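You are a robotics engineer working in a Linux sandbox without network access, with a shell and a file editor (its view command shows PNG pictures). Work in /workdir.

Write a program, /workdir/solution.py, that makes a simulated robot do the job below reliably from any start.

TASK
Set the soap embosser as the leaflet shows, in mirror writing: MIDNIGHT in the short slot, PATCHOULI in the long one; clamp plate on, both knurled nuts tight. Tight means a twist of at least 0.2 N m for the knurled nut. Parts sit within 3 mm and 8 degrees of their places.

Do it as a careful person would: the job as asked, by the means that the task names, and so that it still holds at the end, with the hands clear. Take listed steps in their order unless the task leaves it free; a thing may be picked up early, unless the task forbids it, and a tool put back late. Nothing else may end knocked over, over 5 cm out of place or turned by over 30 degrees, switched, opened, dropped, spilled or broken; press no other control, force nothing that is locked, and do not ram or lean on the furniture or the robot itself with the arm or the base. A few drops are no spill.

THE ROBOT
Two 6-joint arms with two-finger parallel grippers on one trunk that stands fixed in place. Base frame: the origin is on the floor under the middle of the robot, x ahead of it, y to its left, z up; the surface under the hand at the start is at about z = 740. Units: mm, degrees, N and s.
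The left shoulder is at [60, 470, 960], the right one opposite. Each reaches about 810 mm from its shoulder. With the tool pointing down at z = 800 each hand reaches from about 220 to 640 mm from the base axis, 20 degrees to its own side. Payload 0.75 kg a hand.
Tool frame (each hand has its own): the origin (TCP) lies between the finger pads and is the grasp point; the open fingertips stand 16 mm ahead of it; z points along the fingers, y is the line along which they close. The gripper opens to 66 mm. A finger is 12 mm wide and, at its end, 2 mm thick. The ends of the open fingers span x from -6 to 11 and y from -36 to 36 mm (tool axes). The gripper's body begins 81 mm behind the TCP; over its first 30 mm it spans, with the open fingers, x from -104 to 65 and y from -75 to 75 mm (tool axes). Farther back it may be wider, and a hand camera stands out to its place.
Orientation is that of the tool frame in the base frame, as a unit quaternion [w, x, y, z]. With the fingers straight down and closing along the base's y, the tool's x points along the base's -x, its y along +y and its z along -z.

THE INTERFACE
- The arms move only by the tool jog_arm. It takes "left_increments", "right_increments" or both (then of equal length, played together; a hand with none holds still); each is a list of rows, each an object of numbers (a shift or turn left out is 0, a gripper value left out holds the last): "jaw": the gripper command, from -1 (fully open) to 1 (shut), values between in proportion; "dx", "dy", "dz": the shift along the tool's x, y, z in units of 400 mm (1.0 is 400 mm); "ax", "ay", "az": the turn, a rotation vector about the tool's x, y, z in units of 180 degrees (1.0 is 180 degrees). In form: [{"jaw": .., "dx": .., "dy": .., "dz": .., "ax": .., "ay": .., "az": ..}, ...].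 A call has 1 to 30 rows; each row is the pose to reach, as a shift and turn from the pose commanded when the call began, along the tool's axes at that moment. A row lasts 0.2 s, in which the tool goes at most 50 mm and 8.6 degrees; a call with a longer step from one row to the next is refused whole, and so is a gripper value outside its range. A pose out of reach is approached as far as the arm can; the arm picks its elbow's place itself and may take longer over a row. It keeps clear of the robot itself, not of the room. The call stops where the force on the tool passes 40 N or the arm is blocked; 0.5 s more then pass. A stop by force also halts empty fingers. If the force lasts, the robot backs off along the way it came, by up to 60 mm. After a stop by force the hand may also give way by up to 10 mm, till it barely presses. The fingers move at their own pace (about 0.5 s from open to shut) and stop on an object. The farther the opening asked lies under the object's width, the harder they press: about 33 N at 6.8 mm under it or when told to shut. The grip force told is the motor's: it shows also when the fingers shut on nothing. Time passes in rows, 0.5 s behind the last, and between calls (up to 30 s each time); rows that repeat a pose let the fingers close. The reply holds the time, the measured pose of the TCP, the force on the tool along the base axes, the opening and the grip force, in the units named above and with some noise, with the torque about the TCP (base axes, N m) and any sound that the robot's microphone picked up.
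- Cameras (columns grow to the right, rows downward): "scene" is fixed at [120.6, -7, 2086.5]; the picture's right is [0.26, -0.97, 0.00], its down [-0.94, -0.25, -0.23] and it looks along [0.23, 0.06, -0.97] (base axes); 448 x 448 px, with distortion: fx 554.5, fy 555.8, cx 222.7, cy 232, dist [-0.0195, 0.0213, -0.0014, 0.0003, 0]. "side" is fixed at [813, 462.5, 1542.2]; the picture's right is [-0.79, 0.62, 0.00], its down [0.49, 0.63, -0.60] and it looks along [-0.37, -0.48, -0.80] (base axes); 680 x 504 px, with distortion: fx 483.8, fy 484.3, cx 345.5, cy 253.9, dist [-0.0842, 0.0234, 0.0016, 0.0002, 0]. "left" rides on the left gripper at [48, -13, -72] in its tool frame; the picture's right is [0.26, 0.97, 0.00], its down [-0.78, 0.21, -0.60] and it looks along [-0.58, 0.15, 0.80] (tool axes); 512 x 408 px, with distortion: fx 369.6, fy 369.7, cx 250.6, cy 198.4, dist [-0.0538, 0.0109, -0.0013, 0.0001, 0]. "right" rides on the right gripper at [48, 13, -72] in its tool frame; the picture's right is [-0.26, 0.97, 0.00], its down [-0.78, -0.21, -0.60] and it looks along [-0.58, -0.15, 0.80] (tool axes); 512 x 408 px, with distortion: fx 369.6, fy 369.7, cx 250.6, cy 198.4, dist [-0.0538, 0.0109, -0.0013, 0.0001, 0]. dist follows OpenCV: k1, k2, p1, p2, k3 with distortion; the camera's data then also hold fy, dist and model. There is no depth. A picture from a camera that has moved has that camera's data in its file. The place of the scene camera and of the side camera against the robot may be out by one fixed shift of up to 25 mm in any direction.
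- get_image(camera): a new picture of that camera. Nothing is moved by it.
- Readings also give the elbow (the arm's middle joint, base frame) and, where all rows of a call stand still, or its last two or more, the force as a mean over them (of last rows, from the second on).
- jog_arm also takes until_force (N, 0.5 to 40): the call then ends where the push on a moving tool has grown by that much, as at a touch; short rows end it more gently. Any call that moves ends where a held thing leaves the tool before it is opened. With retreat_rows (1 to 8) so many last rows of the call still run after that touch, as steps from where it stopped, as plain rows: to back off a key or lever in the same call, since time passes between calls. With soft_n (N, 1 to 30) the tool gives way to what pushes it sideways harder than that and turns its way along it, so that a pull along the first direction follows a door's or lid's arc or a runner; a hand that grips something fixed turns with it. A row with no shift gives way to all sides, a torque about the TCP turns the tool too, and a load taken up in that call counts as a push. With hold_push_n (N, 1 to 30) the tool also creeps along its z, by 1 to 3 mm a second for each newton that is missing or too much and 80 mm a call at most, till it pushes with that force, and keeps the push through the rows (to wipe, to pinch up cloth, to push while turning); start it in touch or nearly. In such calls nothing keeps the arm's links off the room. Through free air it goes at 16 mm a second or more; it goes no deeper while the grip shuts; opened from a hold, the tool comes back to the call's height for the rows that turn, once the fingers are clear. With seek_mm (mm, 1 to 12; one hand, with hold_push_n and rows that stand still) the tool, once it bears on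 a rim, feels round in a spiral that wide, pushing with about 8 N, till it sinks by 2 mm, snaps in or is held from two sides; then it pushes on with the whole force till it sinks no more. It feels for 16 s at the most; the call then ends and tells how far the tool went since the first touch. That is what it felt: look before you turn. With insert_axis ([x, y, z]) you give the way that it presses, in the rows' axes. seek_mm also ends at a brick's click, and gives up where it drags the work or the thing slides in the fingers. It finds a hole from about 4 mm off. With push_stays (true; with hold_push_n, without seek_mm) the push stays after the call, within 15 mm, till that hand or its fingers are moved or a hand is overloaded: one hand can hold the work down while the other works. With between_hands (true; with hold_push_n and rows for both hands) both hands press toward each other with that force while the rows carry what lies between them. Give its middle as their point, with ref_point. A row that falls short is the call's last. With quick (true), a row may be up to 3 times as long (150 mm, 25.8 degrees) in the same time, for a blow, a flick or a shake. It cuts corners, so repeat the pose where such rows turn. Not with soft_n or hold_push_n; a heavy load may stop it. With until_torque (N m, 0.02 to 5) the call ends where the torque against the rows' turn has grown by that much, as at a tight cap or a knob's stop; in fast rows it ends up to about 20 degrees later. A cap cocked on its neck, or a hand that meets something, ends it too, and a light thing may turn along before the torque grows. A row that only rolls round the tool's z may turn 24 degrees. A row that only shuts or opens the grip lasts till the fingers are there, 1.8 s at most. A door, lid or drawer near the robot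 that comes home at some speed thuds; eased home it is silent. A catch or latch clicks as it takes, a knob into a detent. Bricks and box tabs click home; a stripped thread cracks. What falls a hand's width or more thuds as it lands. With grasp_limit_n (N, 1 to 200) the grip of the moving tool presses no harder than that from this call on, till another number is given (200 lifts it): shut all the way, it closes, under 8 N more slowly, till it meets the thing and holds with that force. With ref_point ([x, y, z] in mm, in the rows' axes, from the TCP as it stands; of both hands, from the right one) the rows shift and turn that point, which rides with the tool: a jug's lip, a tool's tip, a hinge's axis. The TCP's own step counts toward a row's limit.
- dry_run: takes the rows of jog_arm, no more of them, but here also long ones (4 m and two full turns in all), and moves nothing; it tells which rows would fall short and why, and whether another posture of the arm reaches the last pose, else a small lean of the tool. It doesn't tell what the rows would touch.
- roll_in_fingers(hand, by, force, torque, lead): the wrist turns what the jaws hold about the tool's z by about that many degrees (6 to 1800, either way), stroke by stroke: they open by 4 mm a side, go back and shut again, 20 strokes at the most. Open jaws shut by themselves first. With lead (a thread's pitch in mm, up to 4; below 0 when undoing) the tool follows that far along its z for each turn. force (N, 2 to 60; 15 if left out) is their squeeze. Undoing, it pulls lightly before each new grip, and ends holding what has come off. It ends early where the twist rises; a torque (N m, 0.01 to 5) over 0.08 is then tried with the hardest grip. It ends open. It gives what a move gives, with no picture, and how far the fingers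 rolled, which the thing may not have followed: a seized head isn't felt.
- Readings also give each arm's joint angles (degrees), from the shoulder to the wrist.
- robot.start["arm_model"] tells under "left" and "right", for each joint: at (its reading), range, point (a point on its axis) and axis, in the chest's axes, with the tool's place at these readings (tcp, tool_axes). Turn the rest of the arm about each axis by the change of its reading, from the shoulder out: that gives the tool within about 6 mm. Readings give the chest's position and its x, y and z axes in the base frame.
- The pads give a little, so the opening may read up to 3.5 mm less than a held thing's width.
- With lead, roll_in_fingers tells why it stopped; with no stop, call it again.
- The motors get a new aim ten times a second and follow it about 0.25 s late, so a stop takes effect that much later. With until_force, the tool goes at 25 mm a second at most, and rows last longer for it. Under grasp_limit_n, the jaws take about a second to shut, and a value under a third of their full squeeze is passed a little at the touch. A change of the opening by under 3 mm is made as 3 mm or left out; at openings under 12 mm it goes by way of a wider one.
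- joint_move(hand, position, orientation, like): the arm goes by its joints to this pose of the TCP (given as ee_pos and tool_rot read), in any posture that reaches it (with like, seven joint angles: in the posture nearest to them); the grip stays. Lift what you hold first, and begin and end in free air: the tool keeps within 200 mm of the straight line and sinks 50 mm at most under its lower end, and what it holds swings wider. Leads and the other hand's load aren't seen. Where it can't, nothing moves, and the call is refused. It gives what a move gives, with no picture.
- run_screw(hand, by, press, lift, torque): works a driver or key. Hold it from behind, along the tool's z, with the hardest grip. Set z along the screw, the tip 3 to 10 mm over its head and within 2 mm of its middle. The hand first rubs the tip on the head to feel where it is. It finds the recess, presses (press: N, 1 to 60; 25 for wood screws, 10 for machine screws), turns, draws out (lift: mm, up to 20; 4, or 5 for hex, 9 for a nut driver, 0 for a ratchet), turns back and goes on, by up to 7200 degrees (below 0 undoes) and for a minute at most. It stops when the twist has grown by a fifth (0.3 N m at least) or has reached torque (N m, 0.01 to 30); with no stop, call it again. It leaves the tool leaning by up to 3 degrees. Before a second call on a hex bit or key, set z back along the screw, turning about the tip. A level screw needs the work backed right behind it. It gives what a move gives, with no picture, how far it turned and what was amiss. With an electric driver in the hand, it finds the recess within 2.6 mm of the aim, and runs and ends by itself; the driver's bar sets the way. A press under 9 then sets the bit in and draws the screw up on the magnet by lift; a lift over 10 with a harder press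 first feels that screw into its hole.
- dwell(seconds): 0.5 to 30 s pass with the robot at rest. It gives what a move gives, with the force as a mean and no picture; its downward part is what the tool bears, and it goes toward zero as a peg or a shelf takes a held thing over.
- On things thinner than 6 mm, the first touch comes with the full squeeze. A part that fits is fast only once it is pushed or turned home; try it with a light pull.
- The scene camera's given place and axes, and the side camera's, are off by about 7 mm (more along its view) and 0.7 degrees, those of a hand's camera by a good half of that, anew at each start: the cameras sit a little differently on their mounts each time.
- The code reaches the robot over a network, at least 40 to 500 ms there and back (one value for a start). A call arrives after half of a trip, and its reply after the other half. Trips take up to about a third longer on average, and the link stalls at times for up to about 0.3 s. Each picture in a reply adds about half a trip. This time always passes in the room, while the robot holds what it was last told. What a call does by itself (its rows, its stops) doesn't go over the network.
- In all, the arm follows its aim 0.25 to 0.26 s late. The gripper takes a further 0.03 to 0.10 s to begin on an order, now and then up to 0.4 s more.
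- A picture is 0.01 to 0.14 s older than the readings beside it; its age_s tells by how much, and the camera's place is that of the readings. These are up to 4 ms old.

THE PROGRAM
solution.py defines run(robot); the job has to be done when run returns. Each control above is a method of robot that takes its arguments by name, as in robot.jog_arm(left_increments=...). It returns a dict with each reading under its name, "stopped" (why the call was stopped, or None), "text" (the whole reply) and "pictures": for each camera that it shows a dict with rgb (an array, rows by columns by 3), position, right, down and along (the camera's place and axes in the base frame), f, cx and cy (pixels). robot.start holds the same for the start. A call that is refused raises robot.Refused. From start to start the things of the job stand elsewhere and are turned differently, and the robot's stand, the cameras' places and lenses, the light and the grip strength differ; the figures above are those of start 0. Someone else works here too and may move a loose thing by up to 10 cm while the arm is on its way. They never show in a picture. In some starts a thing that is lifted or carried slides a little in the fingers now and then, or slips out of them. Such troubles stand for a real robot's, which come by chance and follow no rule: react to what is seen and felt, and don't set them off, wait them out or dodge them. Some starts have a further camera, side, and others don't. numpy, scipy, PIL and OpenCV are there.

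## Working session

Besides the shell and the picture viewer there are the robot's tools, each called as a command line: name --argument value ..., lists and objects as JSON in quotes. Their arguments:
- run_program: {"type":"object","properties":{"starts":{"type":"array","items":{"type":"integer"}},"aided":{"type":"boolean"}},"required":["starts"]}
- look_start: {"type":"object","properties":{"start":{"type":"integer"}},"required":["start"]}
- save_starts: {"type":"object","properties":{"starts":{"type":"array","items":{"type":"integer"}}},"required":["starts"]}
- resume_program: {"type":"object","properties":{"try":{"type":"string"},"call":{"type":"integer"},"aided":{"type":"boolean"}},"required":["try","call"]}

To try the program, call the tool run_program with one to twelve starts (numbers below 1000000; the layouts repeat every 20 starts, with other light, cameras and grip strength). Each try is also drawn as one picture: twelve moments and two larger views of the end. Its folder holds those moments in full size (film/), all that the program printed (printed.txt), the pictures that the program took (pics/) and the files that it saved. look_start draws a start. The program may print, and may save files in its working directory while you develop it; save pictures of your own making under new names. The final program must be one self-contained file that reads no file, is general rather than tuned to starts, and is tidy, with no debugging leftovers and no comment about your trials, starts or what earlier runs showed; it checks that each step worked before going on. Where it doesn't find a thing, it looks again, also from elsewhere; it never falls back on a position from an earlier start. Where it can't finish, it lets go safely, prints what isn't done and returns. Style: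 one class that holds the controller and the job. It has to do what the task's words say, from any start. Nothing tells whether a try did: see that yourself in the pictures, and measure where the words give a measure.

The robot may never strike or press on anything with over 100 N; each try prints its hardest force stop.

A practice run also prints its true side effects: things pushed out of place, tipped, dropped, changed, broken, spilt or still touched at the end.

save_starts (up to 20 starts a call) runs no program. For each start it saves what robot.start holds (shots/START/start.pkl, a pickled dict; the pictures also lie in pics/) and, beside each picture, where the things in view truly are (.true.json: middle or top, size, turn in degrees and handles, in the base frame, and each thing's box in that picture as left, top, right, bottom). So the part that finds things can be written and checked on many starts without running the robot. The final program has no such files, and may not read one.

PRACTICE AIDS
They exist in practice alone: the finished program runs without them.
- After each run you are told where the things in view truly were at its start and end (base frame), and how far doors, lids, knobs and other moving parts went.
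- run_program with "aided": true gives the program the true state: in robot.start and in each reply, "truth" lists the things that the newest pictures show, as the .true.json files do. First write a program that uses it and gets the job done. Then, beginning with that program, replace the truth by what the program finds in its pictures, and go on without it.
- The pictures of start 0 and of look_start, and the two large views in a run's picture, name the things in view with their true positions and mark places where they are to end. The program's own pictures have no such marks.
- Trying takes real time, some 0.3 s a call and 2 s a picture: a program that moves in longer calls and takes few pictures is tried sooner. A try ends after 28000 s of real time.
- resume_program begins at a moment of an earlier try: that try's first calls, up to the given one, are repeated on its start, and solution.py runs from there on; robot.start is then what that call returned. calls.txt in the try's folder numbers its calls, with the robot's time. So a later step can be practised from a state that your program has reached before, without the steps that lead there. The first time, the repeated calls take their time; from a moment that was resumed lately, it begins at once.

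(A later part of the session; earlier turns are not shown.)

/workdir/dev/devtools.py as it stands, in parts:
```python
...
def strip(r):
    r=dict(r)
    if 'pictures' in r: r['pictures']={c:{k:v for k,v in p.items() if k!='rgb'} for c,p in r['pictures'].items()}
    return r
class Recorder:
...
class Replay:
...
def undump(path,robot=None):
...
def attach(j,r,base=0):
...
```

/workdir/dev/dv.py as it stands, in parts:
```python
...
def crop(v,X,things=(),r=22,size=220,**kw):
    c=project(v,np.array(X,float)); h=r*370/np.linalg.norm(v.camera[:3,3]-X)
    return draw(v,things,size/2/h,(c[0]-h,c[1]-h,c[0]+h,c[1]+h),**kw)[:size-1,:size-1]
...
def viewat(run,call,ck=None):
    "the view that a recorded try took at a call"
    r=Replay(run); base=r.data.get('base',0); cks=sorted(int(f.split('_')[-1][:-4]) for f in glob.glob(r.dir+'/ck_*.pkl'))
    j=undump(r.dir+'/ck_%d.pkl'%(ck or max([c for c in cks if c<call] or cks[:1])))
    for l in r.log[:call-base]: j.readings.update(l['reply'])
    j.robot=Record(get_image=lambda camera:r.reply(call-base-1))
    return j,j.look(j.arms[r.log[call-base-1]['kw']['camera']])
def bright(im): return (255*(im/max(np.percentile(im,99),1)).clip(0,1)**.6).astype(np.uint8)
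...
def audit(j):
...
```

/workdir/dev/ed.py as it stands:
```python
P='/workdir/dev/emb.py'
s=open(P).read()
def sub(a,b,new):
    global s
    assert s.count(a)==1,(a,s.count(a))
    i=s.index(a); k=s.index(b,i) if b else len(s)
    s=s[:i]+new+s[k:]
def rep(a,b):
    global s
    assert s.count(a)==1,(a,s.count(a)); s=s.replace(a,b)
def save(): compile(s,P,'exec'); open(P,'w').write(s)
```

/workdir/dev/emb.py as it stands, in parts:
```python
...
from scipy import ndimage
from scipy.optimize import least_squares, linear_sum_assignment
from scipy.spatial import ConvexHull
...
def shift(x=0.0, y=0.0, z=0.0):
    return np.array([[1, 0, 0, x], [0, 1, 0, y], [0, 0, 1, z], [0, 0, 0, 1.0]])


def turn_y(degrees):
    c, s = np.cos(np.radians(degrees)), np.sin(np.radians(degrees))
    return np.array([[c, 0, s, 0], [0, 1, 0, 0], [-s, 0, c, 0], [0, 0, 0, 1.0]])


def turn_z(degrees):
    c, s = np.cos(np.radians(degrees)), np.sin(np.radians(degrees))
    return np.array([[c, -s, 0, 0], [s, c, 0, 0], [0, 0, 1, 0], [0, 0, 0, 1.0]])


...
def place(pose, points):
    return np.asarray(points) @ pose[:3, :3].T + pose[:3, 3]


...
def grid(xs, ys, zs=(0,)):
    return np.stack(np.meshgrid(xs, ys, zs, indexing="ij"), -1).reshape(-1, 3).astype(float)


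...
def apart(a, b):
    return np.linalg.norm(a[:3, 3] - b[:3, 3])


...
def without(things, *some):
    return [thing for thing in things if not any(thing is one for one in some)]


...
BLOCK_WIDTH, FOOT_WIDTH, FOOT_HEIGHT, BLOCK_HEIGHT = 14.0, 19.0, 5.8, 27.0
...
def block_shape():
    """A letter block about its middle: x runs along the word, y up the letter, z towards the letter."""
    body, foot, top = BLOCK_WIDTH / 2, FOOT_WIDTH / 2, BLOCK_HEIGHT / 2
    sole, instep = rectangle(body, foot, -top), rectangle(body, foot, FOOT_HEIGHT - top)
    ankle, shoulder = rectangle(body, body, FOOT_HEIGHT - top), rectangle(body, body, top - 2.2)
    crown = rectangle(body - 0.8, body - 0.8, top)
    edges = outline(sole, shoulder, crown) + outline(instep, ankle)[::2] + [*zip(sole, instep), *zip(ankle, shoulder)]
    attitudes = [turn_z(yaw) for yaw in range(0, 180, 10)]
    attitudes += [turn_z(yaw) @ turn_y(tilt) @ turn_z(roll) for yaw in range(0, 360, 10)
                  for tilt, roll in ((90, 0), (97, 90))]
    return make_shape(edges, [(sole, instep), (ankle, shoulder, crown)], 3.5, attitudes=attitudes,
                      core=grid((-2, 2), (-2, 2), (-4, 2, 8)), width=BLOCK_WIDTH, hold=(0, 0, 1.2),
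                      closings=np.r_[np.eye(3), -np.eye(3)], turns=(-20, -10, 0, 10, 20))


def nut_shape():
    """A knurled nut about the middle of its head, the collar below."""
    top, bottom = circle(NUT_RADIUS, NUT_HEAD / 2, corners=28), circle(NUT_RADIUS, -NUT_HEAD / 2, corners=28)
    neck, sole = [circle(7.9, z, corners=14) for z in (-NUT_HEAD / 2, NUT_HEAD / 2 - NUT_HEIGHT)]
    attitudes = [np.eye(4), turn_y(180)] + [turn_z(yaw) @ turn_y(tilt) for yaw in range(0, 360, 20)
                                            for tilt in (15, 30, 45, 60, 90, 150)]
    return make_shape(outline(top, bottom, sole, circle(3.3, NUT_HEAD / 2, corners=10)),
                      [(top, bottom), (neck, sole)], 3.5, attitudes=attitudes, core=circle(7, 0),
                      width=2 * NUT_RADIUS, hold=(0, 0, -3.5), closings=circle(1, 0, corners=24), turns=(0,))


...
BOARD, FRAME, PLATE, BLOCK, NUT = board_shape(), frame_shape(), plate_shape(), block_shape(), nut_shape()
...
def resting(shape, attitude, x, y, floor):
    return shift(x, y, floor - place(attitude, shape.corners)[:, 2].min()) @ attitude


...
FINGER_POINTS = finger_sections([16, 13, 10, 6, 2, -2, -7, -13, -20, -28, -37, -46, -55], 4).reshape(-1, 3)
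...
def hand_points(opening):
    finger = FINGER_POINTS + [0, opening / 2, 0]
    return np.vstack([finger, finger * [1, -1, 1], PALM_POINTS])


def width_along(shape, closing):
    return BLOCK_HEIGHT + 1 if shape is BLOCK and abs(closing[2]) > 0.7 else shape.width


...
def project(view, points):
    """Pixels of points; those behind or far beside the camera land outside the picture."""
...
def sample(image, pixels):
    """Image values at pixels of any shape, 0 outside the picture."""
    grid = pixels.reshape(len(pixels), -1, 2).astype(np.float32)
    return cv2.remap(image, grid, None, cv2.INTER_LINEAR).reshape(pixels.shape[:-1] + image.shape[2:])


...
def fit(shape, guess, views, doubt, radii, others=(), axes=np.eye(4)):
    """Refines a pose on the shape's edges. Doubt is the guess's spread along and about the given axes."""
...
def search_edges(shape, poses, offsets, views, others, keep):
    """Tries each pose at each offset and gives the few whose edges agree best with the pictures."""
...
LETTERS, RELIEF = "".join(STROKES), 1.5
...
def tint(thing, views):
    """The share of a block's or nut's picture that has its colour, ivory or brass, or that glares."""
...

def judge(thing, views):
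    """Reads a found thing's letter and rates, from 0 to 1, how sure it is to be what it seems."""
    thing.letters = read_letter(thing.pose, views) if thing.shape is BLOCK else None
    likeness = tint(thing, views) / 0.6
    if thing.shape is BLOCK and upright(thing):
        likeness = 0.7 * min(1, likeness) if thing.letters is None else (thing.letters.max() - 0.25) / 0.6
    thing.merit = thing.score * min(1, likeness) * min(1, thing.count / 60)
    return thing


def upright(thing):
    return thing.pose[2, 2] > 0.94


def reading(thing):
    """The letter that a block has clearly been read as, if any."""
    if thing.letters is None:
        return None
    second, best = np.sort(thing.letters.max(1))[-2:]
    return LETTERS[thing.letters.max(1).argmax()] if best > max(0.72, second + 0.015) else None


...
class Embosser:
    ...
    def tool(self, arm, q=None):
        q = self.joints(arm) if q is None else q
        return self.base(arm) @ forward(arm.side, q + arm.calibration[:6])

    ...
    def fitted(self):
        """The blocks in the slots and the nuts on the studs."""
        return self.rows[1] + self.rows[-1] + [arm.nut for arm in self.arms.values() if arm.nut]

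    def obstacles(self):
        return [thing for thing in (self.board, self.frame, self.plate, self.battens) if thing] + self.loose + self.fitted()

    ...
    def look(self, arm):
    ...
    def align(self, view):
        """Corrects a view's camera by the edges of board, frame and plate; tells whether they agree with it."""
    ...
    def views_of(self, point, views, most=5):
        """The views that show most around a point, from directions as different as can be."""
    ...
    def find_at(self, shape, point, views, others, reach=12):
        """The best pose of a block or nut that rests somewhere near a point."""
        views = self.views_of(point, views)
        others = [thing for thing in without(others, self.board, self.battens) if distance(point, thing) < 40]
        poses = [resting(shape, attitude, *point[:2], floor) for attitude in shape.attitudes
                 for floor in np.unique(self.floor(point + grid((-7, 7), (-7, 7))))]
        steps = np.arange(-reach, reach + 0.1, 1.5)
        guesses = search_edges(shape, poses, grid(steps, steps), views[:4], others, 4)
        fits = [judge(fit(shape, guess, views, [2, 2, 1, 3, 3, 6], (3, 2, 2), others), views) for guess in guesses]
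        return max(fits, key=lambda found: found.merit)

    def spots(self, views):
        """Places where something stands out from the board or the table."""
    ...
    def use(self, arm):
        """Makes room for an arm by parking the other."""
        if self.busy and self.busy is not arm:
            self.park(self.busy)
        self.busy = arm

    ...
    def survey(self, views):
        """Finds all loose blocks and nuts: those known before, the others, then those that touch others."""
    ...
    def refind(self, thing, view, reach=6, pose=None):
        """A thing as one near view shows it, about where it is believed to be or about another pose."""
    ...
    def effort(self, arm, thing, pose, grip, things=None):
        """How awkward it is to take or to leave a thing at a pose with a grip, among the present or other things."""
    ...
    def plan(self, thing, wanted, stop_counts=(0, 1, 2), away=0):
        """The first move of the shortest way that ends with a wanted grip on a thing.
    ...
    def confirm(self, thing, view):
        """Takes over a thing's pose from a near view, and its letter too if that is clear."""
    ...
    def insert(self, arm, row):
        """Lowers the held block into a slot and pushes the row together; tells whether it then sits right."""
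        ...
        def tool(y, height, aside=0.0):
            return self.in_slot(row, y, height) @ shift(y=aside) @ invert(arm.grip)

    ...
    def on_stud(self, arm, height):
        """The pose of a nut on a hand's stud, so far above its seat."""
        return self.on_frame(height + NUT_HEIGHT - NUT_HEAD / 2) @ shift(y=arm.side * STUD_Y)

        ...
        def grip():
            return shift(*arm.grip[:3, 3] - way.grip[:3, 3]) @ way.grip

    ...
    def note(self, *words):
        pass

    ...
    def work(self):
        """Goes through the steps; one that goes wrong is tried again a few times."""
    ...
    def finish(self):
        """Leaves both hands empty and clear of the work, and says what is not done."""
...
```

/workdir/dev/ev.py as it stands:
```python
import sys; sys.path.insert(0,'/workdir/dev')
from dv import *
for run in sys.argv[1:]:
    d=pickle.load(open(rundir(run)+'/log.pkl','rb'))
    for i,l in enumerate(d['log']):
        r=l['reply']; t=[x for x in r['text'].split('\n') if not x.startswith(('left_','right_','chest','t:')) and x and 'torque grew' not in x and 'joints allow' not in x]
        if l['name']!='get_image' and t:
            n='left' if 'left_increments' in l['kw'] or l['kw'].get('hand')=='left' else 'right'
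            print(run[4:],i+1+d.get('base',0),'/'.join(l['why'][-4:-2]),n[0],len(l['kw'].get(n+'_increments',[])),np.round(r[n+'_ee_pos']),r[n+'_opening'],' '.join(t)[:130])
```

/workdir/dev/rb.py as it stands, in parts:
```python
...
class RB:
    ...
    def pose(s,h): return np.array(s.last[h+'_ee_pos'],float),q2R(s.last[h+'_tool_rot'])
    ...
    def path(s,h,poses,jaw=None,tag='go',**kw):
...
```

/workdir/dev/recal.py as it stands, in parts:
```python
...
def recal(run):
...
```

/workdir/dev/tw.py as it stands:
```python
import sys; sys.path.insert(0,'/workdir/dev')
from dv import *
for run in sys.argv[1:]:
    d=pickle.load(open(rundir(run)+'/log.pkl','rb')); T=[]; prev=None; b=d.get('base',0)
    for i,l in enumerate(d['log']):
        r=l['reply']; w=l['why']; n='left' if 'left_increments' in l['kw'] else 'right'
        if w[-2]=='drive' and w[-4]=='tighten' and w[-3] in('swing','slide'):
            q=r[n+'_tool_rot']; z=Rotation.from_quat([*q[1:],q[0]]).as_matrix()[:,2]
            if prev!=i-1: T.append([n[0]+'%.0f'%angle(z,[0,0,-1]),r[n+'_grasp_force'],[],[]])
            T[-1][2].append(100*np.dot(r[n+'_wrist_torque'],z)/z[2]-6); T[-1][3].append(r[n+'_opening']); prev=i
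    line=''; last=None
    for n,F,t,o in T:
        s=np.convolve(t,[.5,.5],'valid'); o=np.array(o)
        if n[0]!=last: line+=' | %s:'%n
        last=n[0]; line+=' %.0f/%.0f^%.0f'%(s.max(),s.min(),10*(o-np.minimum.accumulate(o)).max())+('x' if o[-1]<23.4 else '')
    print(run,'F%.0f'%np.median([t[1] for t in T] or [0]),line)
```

```bash
cd /workdir; export OMP_NUM_THREADS=1; ls runs/029_start206/ck_* | sed 's/.*ck_//;s/.pkl//' | sort -n | tail -18 | tr '\n' ' '; cat > t.py <<'E'
import sys; sys.path.insert(0,'dev')
from dv import *
run='029_start206'; r=Replay(run); X=np.array([339,-58,761.5]); best=[]; ims=[]
for c in (592,597,606,614):
    jj,v=viewat(run,c); 
    if c==592: Y=[t for t in jj.loose if t.shape is BLOCK and reading(t)!='E'][0].pose[:3,3]
    ims.append(bright(crop(v,Y if c==592 else X if c>600 else jj.tool(v.arm)[:3,3],[],r=30,size=200,mask=False)))
j=undump('/workdir/runs/%s/ck_676.pkl'%run); views=[]
for i in r.num:
    if 676<i+1<=731:
        jj,v=viewat(run,i+1,676); j.align(v); views.append(v)
seeing=j.views_of(X,views); print(len(views),len(seeing))
print([(s is NUT,p.round()) for s,p in j.spots(views) if np.linalg.norm(p-X)<40])
f=j.find_at(BLOCK,X,views,j.obstacles()); print(f.pose.round(2)[:3,2:].T,f.score,f.count,f.merit,tint(f,seeing),reading(f),None if f.letters is None else dict(zip(LETTERS,f.letters.max(1).round(2))))
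for v in seeing[:3]: ims.append(bright(crop(v,X,[f],r=30,size=200,mask=False)))
cv2.imwrite('v/a.png',np.hstack([im[:198,:198] for im in ims]))
E
python3 t.py 2>&1 | sed 's/np.float..//g' | cut -c1-300
```

```text
277 296 333 351 420 444 465 504 548 590 614 676 759 822 898 959 1029 1093 26 5
[(False, array([342., -55., 756.]))]
[[ -0.29  -0.95  -0.15]
 [342.46 -53.7  756.11]] 0.33563757189273896 292 0.33563757189273896 0.6594595 None None
```

View /workdir/v/a.png

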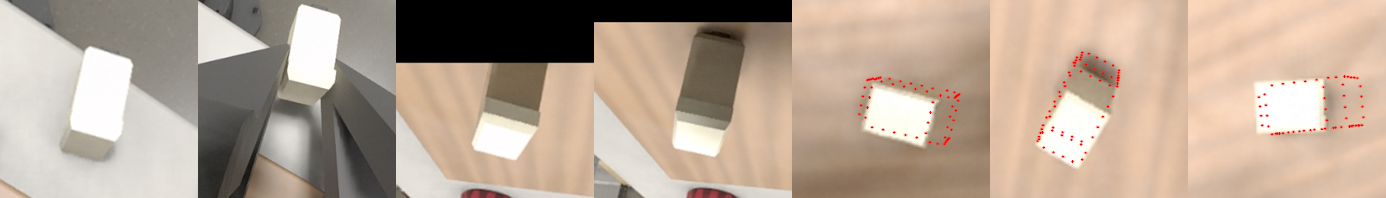

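```bash
cd /workdir; export OMP_NUM_THREADS=1; cat > e.py <<'E'
import sys; sys.path.insert(0,'dev')
from ed import rep,sub,save
rep('''    attitudes = [turn_z(yaw) for yaw in range(0, 180, 10)]
''','''    attitudes = [turn_z(yaw) @ turn_y(tilt) for yaw in range(0, 180, 10) for tilt in (0, 180)]
''')
rep('''[1], {1: turn_y(90)}''','''[1], {1: turn_y(97) @ turn_z(90)}''')
save()
E
python3 e.py; cat >> t.py <<'E'
j.note=lambda *a:None; j.loose.append(f); g=j.plan(f,lambda *a:0,(1,2)); print(g.arm.name,g.tilt,g.cost,g.grip.round(2)[:3],g.stop[:3,2:].round(2).T)
# the first look at the lying block
j=undump('/workdir/runs/%s/ck_590.pkl'%run); t=[t for t in j.loose if t.shape is BLOCK and reading(t)!='E'][0]; jj,v=viewat(run,592)
print(t.pose[:3].round(2),t.merit,j.refind(t,v).score)
f=j.find_at(BLOCK,t.pose[:3,3],[v],without(j.obstacles(),t),6); print(f.pose[:3].round(2),f.score,f.merit)
E
python3 t.py 2>&1 | sed 's/np.float..//g' | cut -c1-200; sed -n 1,40p dev/recal.py | cut -c1-220
```

```text
26 5
[(False, array([342., -55., 756.]))]
[[  0.    -0.01  -1.  ]
 [341.76 -55.84 762.7 ]] 0.6066026411072684 212 0.6066026411072684 0.84153 None None
right 45 3.469749216377487 [[-0.    0.7   0.71  1.48]
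 [-1.   -0.   -0.    0.  ]
 [ 0.   -0.71  0.7  13.74]] [[ -0.76   0.64  -0.12]
 [342.01 -59.49 756.49]]
[[ -0.33   0.09   0.94 246.82]
 [  0.94  -0.03   0.33 341.85]
 [  0.06   1.    -0.08 747.73]] 0.4599856995198177 0.46529300791729306
[[  0.33  -0.08  -0.94 248.85]
 [ -0.94  -0.1   -0.32 341.9 ]
 [ -0.07   0.99  -0.11 748.52]] 0.5931191425129866 0.543692547303571
import sys; sys.path.insert(0,'/workdir/dev')
from dv import *
def recal(run):
    "calibrates anew on the recorded pictures"
    r=Replay(run); j=Embosser(r); j.s=int(r.dir.split('start')[1].split('_')[0])%20
    idx=[i for i in r.num if r.log[i]['kw']['camera']!='scene' and 'calibrate' in r.log[i]['why']]
    Q={n:dict(cal=[i for i in idx if r.log[i]['kw']['camera']==n and 'scan' not in r.log[i]['why'] and 'find_fingers' not in r.log[i]['why']],scan=[i for i in idx if r.log[i]['kw']['camera']==n and 'scan' in r.log[i]['wh
    sc=[i for i in r.num if r.log[i]['kw']['camera']=='scene'][0]; mode=['cal']
    def get_image(camera):
        if camera=='scene': return r.reply(sc)
        q=Q[camera][mode[0]]; i=q[0] if 'find_fingers' in [f.name for f in traceback.extract_stack()] else q.pop(0)
        return r.reply(i)
    j.robot=Record(get_image=get_image); j.travel=j.park=j.use=lambda *a,**k:None; j.high_viewpoint=lambda *a:None
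    def scan(arm,earlier):
        mode[0]='scan'; V=[j.look(arm) for _ in list(Q[arm.name]['scan'])]; mode[0]='cal'; return V
    j.scan=scan; j.close_views=lambda *a:[]; j.notes=[]; j.note=lambda *w:j.notes.append(w)
    j.find_layout(); V=j.calibrate(); return j,V
def digits(j,V):
    th=[j.board,j.frame,j.plate]; out=[]
    for v in V:
        e=''
        for t in th:
            seen=visible(v,place(t.pose,t.shape.points),th)
            e+='%d'%min(9,10*np.exp(-match_edges(v,t.shape,t.pose,2,seen).offsets**2).sum()/seen.sum()) if seen.sum()>20 else '-'
        out.append(e)
    return ' '.join(out)
if __name__=='__main__':
    for run in sys.argv[1:]:
        t=time.time(); j,V=recal(run); t1=time.time()-t; print(len(V),end=" ")
        print(run,'%.0fs'%t1,[(round(float(w[2]),2)) for w in j.notes if w[0]=='fingers'],untwist(invert(j.plate.pose)@j.frame.pose)[[0,1,5]],j.plate.pose[:2,3].round(),digits(j,V))
        j.survey(V); print('    ',len(j.loose),audit(j),np.round(np.sort([t.score for t in j.loose]),2)[::4],flush=True)
```

```bash
cd /workdir; export OMP_NUM_THREADS=1; cat > e.py <<'E'
import sys; sys.path.insert(0,'dev')
from ed import rep,sub,save
rep('''    def approach(self, thing, grasp):
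        self.use(grasp.arm)''','''    def misjudged(self, block, view):
        """Whether a near view shows a block to lie another way round than was thought; its pose is then put right."""
        other = self.find_at(BLOCK, block.pose[:3, 3], [view], without(self.obstacles(), block), 6)
        turn = invert(block.pose) @ other.pose
        if min(turn[2, 2], abs(turn[1, 1])) > 0.7 or other.score < self.refind(block, view).score + 0.1:
            return False
        self.note("misjudged", other.score, turn[2, 2], turn[1, 1])
        vars(block).update(vars(other))
        return True

    def approach(self, thing, grasp):
        """Brings a hand over a thing and makes sure of where it is; gives the view."""
        self.use(grasp.arm)''')
rep('''        self.confirm(thing, self.look(grasp.arm))
''','''        view = self.look(grasp.arm)
        self.confirm(thing, view)
        return view
''')
rep('''            self.approach(thing, grasp)
            if reading(thing) != known:
''','''            view = self.approach(thing, grasp)
            if reading(thing) != known or not upright(thing) and self.misjudged(thing, view):
''')
save()
E
python3 e.py; sed -i 's/j.high_viewpoint=lambda \*a:None/j.high_viewpoint=lambda *a:np.eye(4)/' dev/recal.py; cat > t.py <<'E'
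import sys; sys.path.insert(0,'dev')
from dv import *
for d in sorted(glob.glob('runs/029*')+glob.glob('runs/027*')):
    run=os.path.basename(d); r=Replay(run); out=[]
    for c in sorted(int(f.split('_')[-1][:-4]) for f in glob.glob(d+'/ck_*.pkl')):
        nxt=[i for i in r.num if i>=c][:1]
        if not nxt or 'approach' not in r.log[nxt[0]]['why']: continue
        j,v=viewat(run,nxt[0]+1,c); j.note=lambda *a:None
        L=[t for t in j.loose if t.shape is BLOCK and not upright(t) and apart(t.pose,j.tool(v.arm)@shift(z=50))<22]
        if not L: continue
        t=L[0]; s0=j.refind(t,v); t.pose=s0.pose; o=j.find_at(BLOCK,t.pose[:3,3],[v],without(j.obstacles(),t),6); T=invert(t.pose)@o.pose
        out.append('%.0f/%.0f%s%s'%(100*s0.score,100*o.score,'' if min(T[2,2],abs(T[1,1]))>.7 else '*','!%d'%c if j.misjudged(t,v) else ''))
    print(run,*out,flush=True)
E
python3 t.py 2>&1 | cut -c1-200 & python3 dev/recal.py 029_start206 029_start202 029_start200 029_start208 027_start33 029_start215 2>&1 | grep "^    \|Error" | cut -c1-200 > /tmp/recal.txt; wait; cat /tmp/recal.txt
```

```text
027_start21 72/70 54/54 74/74 72/73
027_start29 59/58
027_start33 70/83 67/75
027_start39 69/67 70/69 69/70 67/70
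029_start200 59/58
029_start202 51/65 78/76 66/68 79/82 77/78 75/74
029_start204 61/64 72/74 59/51*
029_start205 67/70
029_start206 80/81 74/67 47/57*
029_start207 72/81
029_start208 77/78 72/42*
029_start210 74/81
029_start211 71/73 60/69
029_start215 67/56*
     19 -I~(248,341) !N>None~ !H>None~ | + nut.86 I.74 L.70 E.69 nut.69 [0.5  0.64 0.67 0.69 0.73]
     20 | + nut.79 nut.76 E.75 I.70 L.63 [0.62 0.67 0.68 0.7  0.74]
     20 | + nut.84 nut.83 L.63 I.61 E.61 [0.61 0.63 0.65 0.67 0.7 ]
     20 | + nut.84 nut.81 L.75 E.70 I.68 [0.56 0.64 0.67 0.7  0.72]
     20 | + nut.84 nut.76 E.73 I.72 ~.69 [0.63 0.66 0.69 0.71 0.73]
     20 | + nut.84 nut.76 L.65 E.65 ~.59 [0.55 0.62 0.65 0.68 0.7 ]
```

```bash
cd /workdir; export OMP_NUM_THREADS=1; R=$(ls runs | grep 029_ | grep -v 206); python3 dev/tw.py $R 2>&1 | cut -c5-200; python3 dev/ev.py $(ls runs | grep 029_) 2>&1 | cut -c1-150 | head -20
```

```text
start200 F21  | r2: 17/7^4 25/11^7 27/2^7 28/7^7 | l3: 23/6^4 23/9^4 22/2^4 21/9^4 25/4^4 | r1: 29/15^4 24/8^4x 25/6^4 28/3^4 | l5: 26/-4^7x 23/0^3x
start202 F26  | r34: 22/2^3x 17/-2^6 16/-5^6 20/-5^3x | l1: 11/-4^0x 20/4^4 24/5^4 25/-1^5 | r37: 16/-1^3x 17/-3^2x -3/-5^0x 29/-3^6 | l2: 27/3^4 29/6^4x
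start204 F33  | r7: 38/14^6 39/12^6 | l4: 3/-2^0 38/10^7 36/10^7 | r8: 41/17^7 39/12^4 | l4: 36/7^5 34/3^4
start205 F22  | r1: 28/5^5 24/7^5 | l3: 23/0^5x 24/-6^5x | r1: 23/4^5 17/2^5 23/1^2 | l3: 26/4^6 25/2^6 22/2^6
start207 F21  | r3: 30/6^5 26/3^3 | l2: 24/8^5 24/-7^5x | r3: 19/7^0x 23/8^5 22/10^5 23/7^5 | l2: 25/10^3x 22/2^5 25/8^5 23/4^5
start208 F33  | r2: 34/11^8 35/13^8 | l3: 35/10^8 35/13^8 | r1: 39/11^8 35/7^8 | l1: 37/8^8 35/13^8
start210 F23  | r2: 27/9^6 26/7^6 24/5^6 | l1: 31/13^6 27/7^6 | r1: 27/9^6 27/6^2 25/5^2x | l3: 30/9^8 24/6^4
start211 F33  | r34: 26/-4^6 24/-6^6 | l2: 32/5^6 31/9^5 | r32: 11/-7^0x 18/-10^6 | l3: 35/5^5 35/2^5
start215 F33  | r35: 39/7^8 34/2^4 | l6: 35/8^8 37/12^4 | r35: 32/1^4 32/1^4 | l6: 42/12^8 37/12^8
start200 1403 tighten/slide r 3 [450. -49. 785.] 0.0 stopped in row 3 (right hand): the held thing left the tool; the commanded pose is now the measur
start202 1186 tighten/slide r 3 [454.  40. 782.] 0.0 stopped in row 3 (right hand): the held thing left the tool; the commanded pose is now the measur
start202 1314 tighten/slide r 3 [452.  40. 780.] 0.0 stopped in row 3 (right hand): the held thing left the tool; the commanded pose is now the measur
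start202 1553 tighten/slide r 3 [458.  51. 781.] 0.0 stopped in row 3 (right hand): the held thing left the tool; the commanded pose is now the measur
start202 1565 tighten/slide r 3 [470.  56. 792.] 0.0 stopped in row 3 (right hand): the held thing left the tool; the commanded pose is now the measur
```

```bash
cd /workdir; export OMP_NUM_THREADS=1; sed -i 's/other.score < self.refind(block, view).score + 0.1:/other.score < self.refind(block, view).score + 0.05:/' dev/emb.py; cat > t.py <<'E'
import sys; sys.path.insert(0,'dev')
from recal import *
import copy
j,V=recal('029_start206'); V2=[copy.copy(v) for v in V]
for v in V2: v.free=v.free.copy()
j.survey(V); print([(t.pose[:3,3].round().tolist(),round(t.pose[2,2],2),round(t.merit,2)) for t in j.loose if t.shape is BLOCK and not reading(t)])
BLOCK.attitudes=[a for a in BLOCK.attitudes if a[2,2]>-.9]; j.loose=[]; j.survey(V2); print(audit(j))
k=undump('/workdir/runs/029_start206/ck_%d.pkl'%sorted(int(f.split('_')[-1][:-4]) for f in glob.glob('runs/029_start206/ck_*.pkl'))[1]); k.s=6; print(audit(k))
E
python3 t.py 2>&1 | sed 's/np.float..//g' | cut -c1-300
```

```text
[([248.0, -102.0, 747.0], (-0.02), (0.68)), ([382.0, -203.0, 747.0], (0.04), (0.67)), ([287.0, 73.0, 761.0], (-1.0), (0.51)), ([340.0, 383.0, 761.0], (-1.0), (0.5))]
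-I~(248,341) -H(339,381) | + nut.86 I.74 L.70 E.69 nut.69
| + nut.86 I.74 E.69 L.69 nut.69
```

```bash
cd /workdir; export OMP_NUM_THREADS=1; cat > t.py <<'E'
import sys; sys.path.insert(0,'dev')
from recal import *
import copy
def con(pose,views):
    P=place(pose,grid(range(-4,5),range(-4,5),[-BLOCK_HEIGHT/2])); out=[]
    for v in views:
        px=project(v,P)
        if sample(v.free,px).min()>.5: l=sample(v.image,px).mean(-1); out.append(round(float(l.std()/l.mean()),3))
    return out
j,V=recal('029_start206'); ims=[]
for X in ([287,73,761.],[340,383,761.]):
    X=np.array(X); f=j.find_at(BLOCK,X,V,j.obstacles()); S=j.views_of(X,V); print(f.pose[2,2].round(1),f.score,con(f.pose,S))
    ims+=[bright(crop(v,X,[],r=25,size=150,mask=False)) for v in S[:4]]
run='029_start206'; r=Replay(run); X=np.array([339,-58,761.5]); j=undump('/workdir/runs/%s/ck_676.pkl'%run); views=[]
for i in r.num:
    if 676<i+1<=731: jj,v=viewat(run,i+1,676); j.align(v); views.append(v)
f=j.find_at(BLOCK,X,views,j.obstacles()); print(f.pose[2,2].round(1),f.score,con(f.pose,j.views_of(X,views)))
cv2.imwrite('v/a.png',np.hstack([im[:148,:148] for im in ims]))
E
python3 t.py 2>&1 | sed 's/np.float..//g' | cut -c1-300
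```

```text
-1.0 0.47929382624000955 [0.392, 0.637, 0.56, 0.468, 0.448]
1.0 0.5533463634085192 [0.47, 0.23, 0.086, 0.094]
-1.0 0.6066026411072684 [0.009, 0.001, 0.001, 0.002]
```

View /workdir/v/a.png

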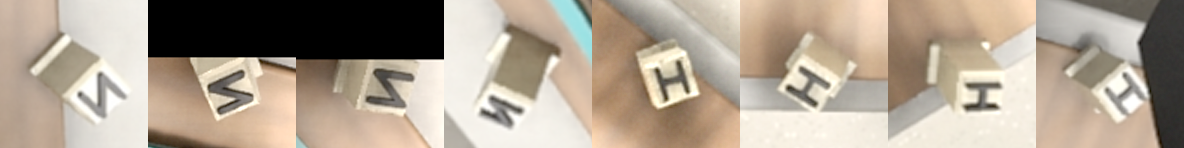

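```bash
cd /workdir; export OMP_NUM_THREADS=1; cat > e.py <<'E'
import sys; sys.path.insert(0,'dev')
from ed import rep,sub,save
rep('''    attitudes = [turn_z(yaw) @ turn_y(tilt) for yaw in range(0, 180, 10) for tilt in (0, 180)]
''','''    attitudes = [turn_z(yaw) for yaw in range(0, 180, 10)]
    upside_down = [attitude @ turn_y(180) for attitude in attitudes]
''')
rep('''(ankle, shoulder, crown)], 3.5, attitudes=attitudes,''','''(ankle, shoulder, crown)], 3.5, attitudes=[attitudes, upside_down],''')
rep('''(neck, sole)], 3.5, attitudes=attitudes,''','''(neck, sole)], 3.5, attitudes=[attitudes],''')
sub('''        poses = [resting(shape, attitude, *point[:2], floor)''','''        fits = [judge(fit(shape, guess''','''        steps, guesses = np.arange(-reach, reach + 0.1, 1.5), []
        for attitudes, keep in zip(shape.attitudes, (4, 1)):
            poses = [resting(shape, attitude, *point[:2], floor) for attitude in attitudes
                     for floor in np.unique(self.floor(point + grid((-7, 7), (-7, 7))))]
            guesses += search_edges(shape, poses, grid(steps, steps), views[:4], others, keep)
''')
rep('''def judge(thing, views):''','''def shows_sole(pose, views):
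    """Whether the face of a block that is taken for its sole is blank indeed."""
    points = place(pose, grid(range(-4, 5), range(-4, 5), [-BLOCK_HEIGHT / 2]))
    patches = [sample(view.image, project(view, points)).mean(1) for view in views
               if sample(view.free, project(view, points)).min() > 0.5]
    return bool(patches) and np.median([patch.std() / (patch.mean() + 1) for patch in patches]) < 0.06


def judge(thing, views):''')
rep('''(thing.letters.max() - 0.25) / 0.6
''','''(thing.letters.max() - 0.25) / 0.6
    elif thing.shape is BLOCK and thing.pose[2, 2] < -0.94:
        likeness *= shows_sole(thing.pose, views)
''')
save()
E
python3 e.py; grep -n "\.attitudes" dev/emb.py | cut -c1-120; sed -n '/^def search_edges/,/^def colour_of/p' dev/emb.py | tail -12;  python3 t.py 2>&1 | sed 's/np.float..//g' | cut -c1-300;  python3 dev/recal.py 029_start206 029_start202 2>&1 | grep "^    \|Error" | cut -c1-200
```

```text
1066:        for attitudes, keep in zip(shape.attitudes, (4, 1)):
        results.append((total.max() / count, shift(*offsets[total.argmax()]) @ pose))
    chosen = []
    for _, pose in sorted(results, key=lambda result: -result[0]):
        gaps = [untwist(invert(other) @ pose) for other in chosen]
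        if all(np.linalg.norm(gap[:3]) > 3 or np.linalg.norm(gap[3:]) > 18 for gap in gaps):
            chosen.append(pose)
        if len(chosen) == keep:
            break
    return chosen


def colour_of(view, shape):
-0.1 0.41638420706807167 [0.315, 0.58, 0.486, 0.088, 0.32]
1.0 0.5533463634085192 [0.47, 0.23, 0.086, 0.094]
-1.0 0.6066026411072684 [0.009, 0.001, 0.001, 0.002]
     18 -I~(248,341) -H(339,381) | + nut.86 I.74 L.70 E.69 nut.69 [0.62 0.66 0.68 0.69 0.74]
     20 | + nut.79 nut.76 E.75 I.70 L.63 [0.62 0.67 0.68 0.7  0.74]
```

```bash
cd /workdir; cat > solution.py <<'E'
import sys; sys.path.insert(0,'/workdir/dev')
import emb, devtools, traceback
from emb import *
def run(robot):
    r=devtools.Recorder(robot); j=devtools.undump('/workdir/runs/029_start206/ck_676.pkl',r); devtools.attach(j,r,676)
    try: j.work(); j.finish()
    except Exception: traceback.print_exc(file=sys.stdout,limit=-2)
    r.save()
E
```

```text
(no output)
```

resume_program --try "runs/029_start206" --call 676

```text
start 206: the program ran to its end; ended at 2684 s after 702 calls; force stops 0; side effects: none; picture: runs/030_start206/film.png
truly, at the start (base frame, mm): clamp plate middle [342.0, 106.0, 762.0], turned -90.0 degrees; letter m block middle [245.0, -104.0, 747.0], turned 142.0 degrees; letter i block middle [250.0, 340.0, 748.0], turned 107.0 degrees; letter d block middle [516.0, 278.0, 762.0], turned 115.0 degrees; letter n block middle [285.0, 72.0, 762.0], turned -143.0 degrees; letter i block middle [394.0, 282.0, 762.0], turned -37.0 degrees; letter g block middle [387.0, 341.0, 762.0], turned -67.0 degrees; letter h block middle [341.0, 379.0, 762.0], turned -124.0 degrees; letter t block middle [346.0, 273.0, 762.0], turned 90.0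 degrees; letter p block middle [512.0, 139.0, 762.0], turned 123.0 degrees; letter a block middle [537.0, 390.0, 754.0], turned 85.0 degrees; letter t block middle [379.0, -207.0, 747.0], turned 137.0 degrees; letter c block middle [432.0, 285.0, 762.0], turned 126.0 degrees; letter h block middle [538.0, 356.0, 754.0], turned -174.0 degrees; letter o block middle [264.0, -148.0, 754.0], turned 159.0 degrees; letter u block middle [420.0, -154.0, 762.0], turned -38.0 degrees
truly, at the end (base frame, mm): clamp plate middle [452.0, 105.0, 764.0], turned -90.0 degrees; letter m block middle [468.0, 56.0, 770.0], turned -90.0 degrees; letter i block middle [435.0, 161.0, 770.0], turned -90.0 degrees; letter d block middle [467.0, 84.0, 770.0], turned -90.0 degrees; letter n block middle [468.0, 98.0, 770.0], turned -90.0 degrees; letter i block middle [468.0, 112.0, 770.0], turned -90.0 degrees; letter g block middle [467.0, 126.0, 770.0], turned -90.0 degrees; letter h block middle [436.0, 106.0, 770.0], turned -90.0 degrees; letter t block middle [468.0, 154.0, 770.0], turned -90.0 degrees; letter p block middle [435.0, 50.0, 770.0], turned -90.0 degrees; letter a block middle [435.0, 64.0, 770.0], turned -90.0 degrees; letter t block middle [436.0, 78.0, 770.0], turned -90.0 degrees; letter c block middle [436.0, 92.0, 770.0], turned -90.0 degrees; letter h block middle [468.0, 140.0, 770.0], turned 90.0 degrees; letter o block middle [436.0, 119.0, 770.0], turned 90.0 degrees; letter u block middle [436.0, 133.0, 770.0], turned -90.0 degrees
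Trouble with letter 9 of PATCHOULI: no block with that letter was found.
The embosser is set.
```

```bash
cd /workdir; export OMP_NUM_THREADS=1; cat > e.py <<'E'
import sys; sys.path.insert(0,'dev')
from ed import rep,sub,save
rep('''        arm.nut = Record(shape=NUT, pose=self.on_stud(arm, 6), seat=self.on_stud(arm, 0)[:3, 3], way=way, twist=0.0)''',
    '''        arm.nut = Record(shape=NUT, pose=self.on_stud(arm, 6), seat=self.on_stud(arm, 0)[:3, 3], way=way,
                         twist=0.0, tightness=0.0)''')
rep('''            raise RuntimeError("the nut has jammed above the plate")
''','''            raise RuntimeError("the nut has jammed above the plate")
        nut.tightness = max(nut.tightness, *twists)
''')
rep('''        print("Not done: " + ", ".join(undone) + "." if undone else "The embosser is set.")''','''        if undone:
            print("Not done: " + ", ".join(undone) + ".")
        else:
            twists = [f"the {arm.name} nut with {arm.nut.tightness:.2f} N m" for arm in self.arms.values()]
            print("The embosser is set, " + " and ".join(twists) + ".")''')
save()
E
python3 e.py; cat > dev/build.py <<'E'
import ast,re,builtins
src=open('/workdir/dev/emb.py').read(); L=src.split('\n'); drop=set()
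for n in ast.walk(ast.parse(src)):
    if isinstance(n,ast.Expr) and isinstance(n.value,ast.Call) and isinstance(n.value.func,ast.Attribute) and n.value.func.attr in('note','check'):
        drop|=set(range(n.lineno-1,n.end_lineno))
    if isinstance(n,ast.FunctionDef) and n.name in('note','check'): drop|=set(range(n.lineno-1,n.end_lineno+1))
out='\n'.join(l for i,l in enumerate(L) if i not in drop)
T=ast.parse(out); open('/workdir/dev/final.py','w').write(out); print(out.count('\n'),'lines')
for i,l in enumerate(out.split('\n')):
    if len(l)>120 or l!=l.rstrip(): print('long',i+1,l.strip()[:135])
loads={n.id for n in ast.walk(T) if isinstance(n,ast.Name) and isinstance(n.ctx,ast.Load)}|{n.attr for n in ast.walk(T) if isinstance(n,ast.Attribute) and isinstance(n.ctx,ast.Load)}
for n in ast.walk(T):
    if isinstance(n,ast.FunctionDef):
        if n.name not in loads and n.name not in('run','__init__'): print('unused def',n.name)
        st={m.id for m in ast.walk(n) if isinstance(m,ast.Name) and isinstance(m.ctx,ast.Store)}|{a.arg for a in n.args.args}
        ld={m.id for m in ast.walk(n) if isinstance(m,ast.Name) and isinstance(m.ctx,ast.Load)}
        if st-ld-{'_','self'}: print('unused in',n.name,st-ld-{'_'})
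    if isinstance(n,ast.Name) and isinstance(n.ctx,ast.Store) and n.id.isupper() and n.id not in loads: print('unused const',n.id)
    if isinstance(n,ast.Attribute) and isinstance(n.ctx,ast.Store) and n.attr not in loads: print('unused attr',n.attr)
    if isinstance(n,ast.alias) and (n.asname or n.name) not in loads: print('unused import',n.name)
    if isinstance(n,ast.Call) and getattr(n.func,'id','')=='Record':
        for k in n.keywords:
            if k.arg and k.arg not in loads: print('unused field',k.arg)
bound={n.id for n in ast.walk(T) if isinstance(n,ast.Name) and isinstance(n.ctx,ast.Store)}|{n.name for n in ast.walk(T) if isinstance(n,(ast.FunctionDef,ast.ClassDef,ast.ExceptHandler))}|{n.arg for n in ast.walk(T) if isinstance(n,ast.arg)}|{n.asname or n.name for n in ast.walk(T) if isinstance(n,ast.alias)}
print('undefined',{n.id for n in ast.walk(T) if isinstance(n,ast.Name)}-bound-set(dir(builtins)))
E
python3 dev/build.py; grep -n "#" dev/final.py | cut -c1-140; grep -n "open(\|pickle\|print(" dev/final.py | cut -c1-120
```

```text
2063 lines
long 792 return [thing for thing in (self.board, self.frame, self.plate, self.battens) if thing] + self.loose + self.fitted()
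long 1257 pads = place(pose @ invert(grip), hand_points(width_along(thing.shape, closing) - 4)[:len(FINGER_POINTS)])
long 1456 pinches.append(Record(arm=arm, grip=grip, skew=0, cost=self.effort(arm, thing, thing.pose, grip) + short / 2))
long 1866 found = max((judge(fit(NUT, self.on_stud(arm, height), seeing, [1.5, 1.5, 1, 1, 1, 0.01], (5, 3, 2)), seeing)
long 1922 """Turns the nut in small steps; gives the twist at which the pads ride over its knurls, 0 if it follows them."""
unused import linear_sum_assignment
undefined set()
20:ROUNDS = 4  # The nuts are tightened in turn, each of them twice.
23:# Poses are 4 x 4 matrices; lengths are in mm and angles in degrees.
94:# The arm, seen from its shoulder: waist, shoulder, elbow, forearm roll, wrist pitch, tool roll.
130:# Shapes: the edges that a camera can find and the convex solids that hide things or are in the way.
242:# The hand in tool axes. A finger's sections give z, its span in x and its span outward from the opening.
307:# Pictures.
612:    # Joint offsets, the shoulder's shift and lean, the camera's shift and turn about the fingertips.
614:    # A joint sticks within a band about its aim. The band's middle, then its half width: each as a
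615:    # constant and as so much for 100 mm of the hand's lever on that joint.
623:    # How unwilling each joint is to make a fine correction.
645:    # Where the hands truly are.
676:    # Moving.
841:    # Looking.
1233:    # Planning how to take a thing.
1329:    # Taking and leaving things.
1498:    # Setting the letters.
1661:    # The plate.
1743:    # The nuts. Each hand works the stud on its own side.
1982:    # The job.
2036:                print(f"Trouble with {name}: {trouble}.")
2047:                    print(f"Trouble with clearing the {arm.name} hand: {trouble}.")
2054:            print("Not done: " + ", ".join(undone) + ".")
2057:            print("The embosser is set, " + " and ".join(twists) + ".")
```

```bash
cd /workdir; export OMP_NUM_THREADS=1; cat > e.py <<'E'
import sys; sys.path.insert(0,'dev')
from ed import rep,sub,save
rep('import least_squares, linear_sum_assignment','import least_squares')
rep('''        return [thing for thing in (self.board, self.frame, self.plate, self.battens) if thing] + self.loose + self.fitted()''',
'''        large = [thing for thing in (self.board, self.frame, self.plate, self.battens) if thing]
        return large + self.loose + self.fitted()''')
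rep('''                pads = place(pose @ invert(grip), hand_points(width_along(thing.shape, closing) - 4)[:len(FINGER_POINTS)])
''','''                finger = hand_points(width_along(thing.shape, closing) - 4)[:len(FINGER_POINTS)]
                pads = place(pose @ invert(grip), finger)
''')
rep('''            pinches.append(Record(arm=arm, grip=grip, skew=0, cost=self.effort(arm, thing, thing.pose, grip) + short / 2))
''','''            cost = self.effort(arm, thing, thing.pose, grip) + short / 2
            pinches.append(Record(cost=cost, arm=arm, grip=grip, skew=0))
''')
rep('''            found = max((judge(fit(NUT, self.on_stud(arm, height), seeing, [1.5, 1.5, 1, 1, 1, 0.01], (5, 3, 2)), seeing)
                         for height in (0, 3, 6)), key=lambda found: found.merit)
''','''            fits = [fit(NUT, self.on_stud(arm, height), seeing, [1.5, 1.5, 1, 1, 1, 0.01], (5, 3, 2))
                    for height in (0, 3, 6)]
            found = max((judge(nut, seeing) for nut in fits), key=lambda found: found.merit)
''')
rep('''gives the twist at which the pads ride over its knurls, 0 if it follows them."""''','''gives the twist at which the pads ride over its knurls, or else 0."""''')
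save()
E
python3 e.py; python3 dev/build.py; cp dev/final.py solution.py; cp dev/emb.py dev/emb_031.py; python3 -c "import solution; print(solution.run)"; sed -n '/    def sits_right/,/    def next_block/p' solution.py | grep -v '^$' | head -75
```

```text
2067 lines
undefined set()
<function run at 0x7f9d500f7f60>
    def sits_right(self, row, index, views):
        """Whether the views show a block of a row down in its slot with the right letter, the right way up."""
        block, letter = self.rows[row][index], WORDS[row][index]
        others, rated = without(self.obstacles(), block, self.board), []
        for along in (-2, 0, 2, 4, 6):
            guess = self.in_slot(row, self.along_slot(block) + along)
            found = judge(fit(BLOCK, guess, views, [1.5, 0.8, 0.5, 1.5, 1.5, 2], (4, 3, 2), others), views)
            if found.letters is not None:
                rated.append((found.score + 2 * found.letters.max(), found))
        if not rated:
            return False
        found = max(rated, key=lambda entry: entry[0])[1]
        seat = self.in_slot(row, self.along_slot(found))
        miss, match = untwist(invert(seat) @ found.pose), found.letters[LETTERS.index(letter), 0]
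        if match < max(0.6, found.letters.max() - 0.08) or (abs(miss) > [1, 2.2, 2.5, 5, 5, 7]).any():
            return False
        block.pose = seat
        return True
    def stays_set(self, row, index, views):
        """Whether a block of a row sits right, by the views at hand or else by closer ones."""
        top = self.rows[row][index].pose[:3, 3] + [0, 0, 12]
        return (self.sits_right(row, index, self.views_of(top, views)) or
                self.sits_right(row, index, self.close_views(top, [(-0.5, 0.3, 1), (0.2, 0.4, 1)])))
    def insert(self, arm, row):
        """Lowers the held block into a slot and pushes the row together; tells whether it then sits right."""
        thing = arm.held
        start, final = self.slot_places(arm, row, arm.grip)
        self.travel(arm, self.in_slot(row, start, 34) @ invert(arm.grip))
        self.sight_frame(self.check_grip(arm))
        down = min(start, SLOT_HALF[row] - 1.6 - BLOCK_WIDTH / 2)
        sole = arm.grip @ shift(z=-BLOCK_HEIGHT / 2)
        def tool(y, height, aside=0.0):
            return self.in_slot(row, y, height) @ shift(y=aside) @ invert(arm.grip)
        def where():
            return untwist(invert(self.in_slot(row, 0, -BLOCK_HEIGHT / 2)) @ self.tool(arm) @ sole)
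        def move(y, height, aside, **options):
            x, v, z = where()[:3]
            way = self.in_slot(row, 0)[:3, :3] @ [-y - x, 0 if aside is None else aside - v, height - z]
            self.slide(arm, shift(*way) @ self.tool(arm), pace=3, **options)
        self.slide(arm, tool(start, 30))
        self.settle(arm, tool(start, 30), [1.2, 1.2, 4, 2, 2, 1.5], sole, 2)
        for aside in (0, 0, 1, -1, 2, -2):
            self.slide(arm, tool(start, 9.5, aside))
            self.settle(arm, tool(start, 9.5, aside), [1, 0.45, 1.2, 1.5, 1.5, 1.2], sole)
            if down < start - 1:
                move(down, 9, aside, free=False)
            move(down, 0.5, None, free=False)
            if where()[2] < 3.5:
                break
            self.slide(arm, tool(start, 16))
        else:
            raise RuntimeError("it did not go into its slot")
        if -where()[0] > final - 0.3:
            move(final - 1, 0.5, 0, free=False)
        self.loose = without(self.loose, thing)
        self.rows[row].append(thing)
        view = self.release(arm)
        for behind, block in enumerate(self.rows[row][::-1]):
            block.pose = self.in_slot(row, final - behind * BLOCK_WIDTH)
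        self.sight_frame(view)
        if self.stays_set(row, len(self.rows[row]) - 1, [view]):
            return True
        self.loose.append(self.rows[row].pop())
        return False
    def next_block(self, letter):
```

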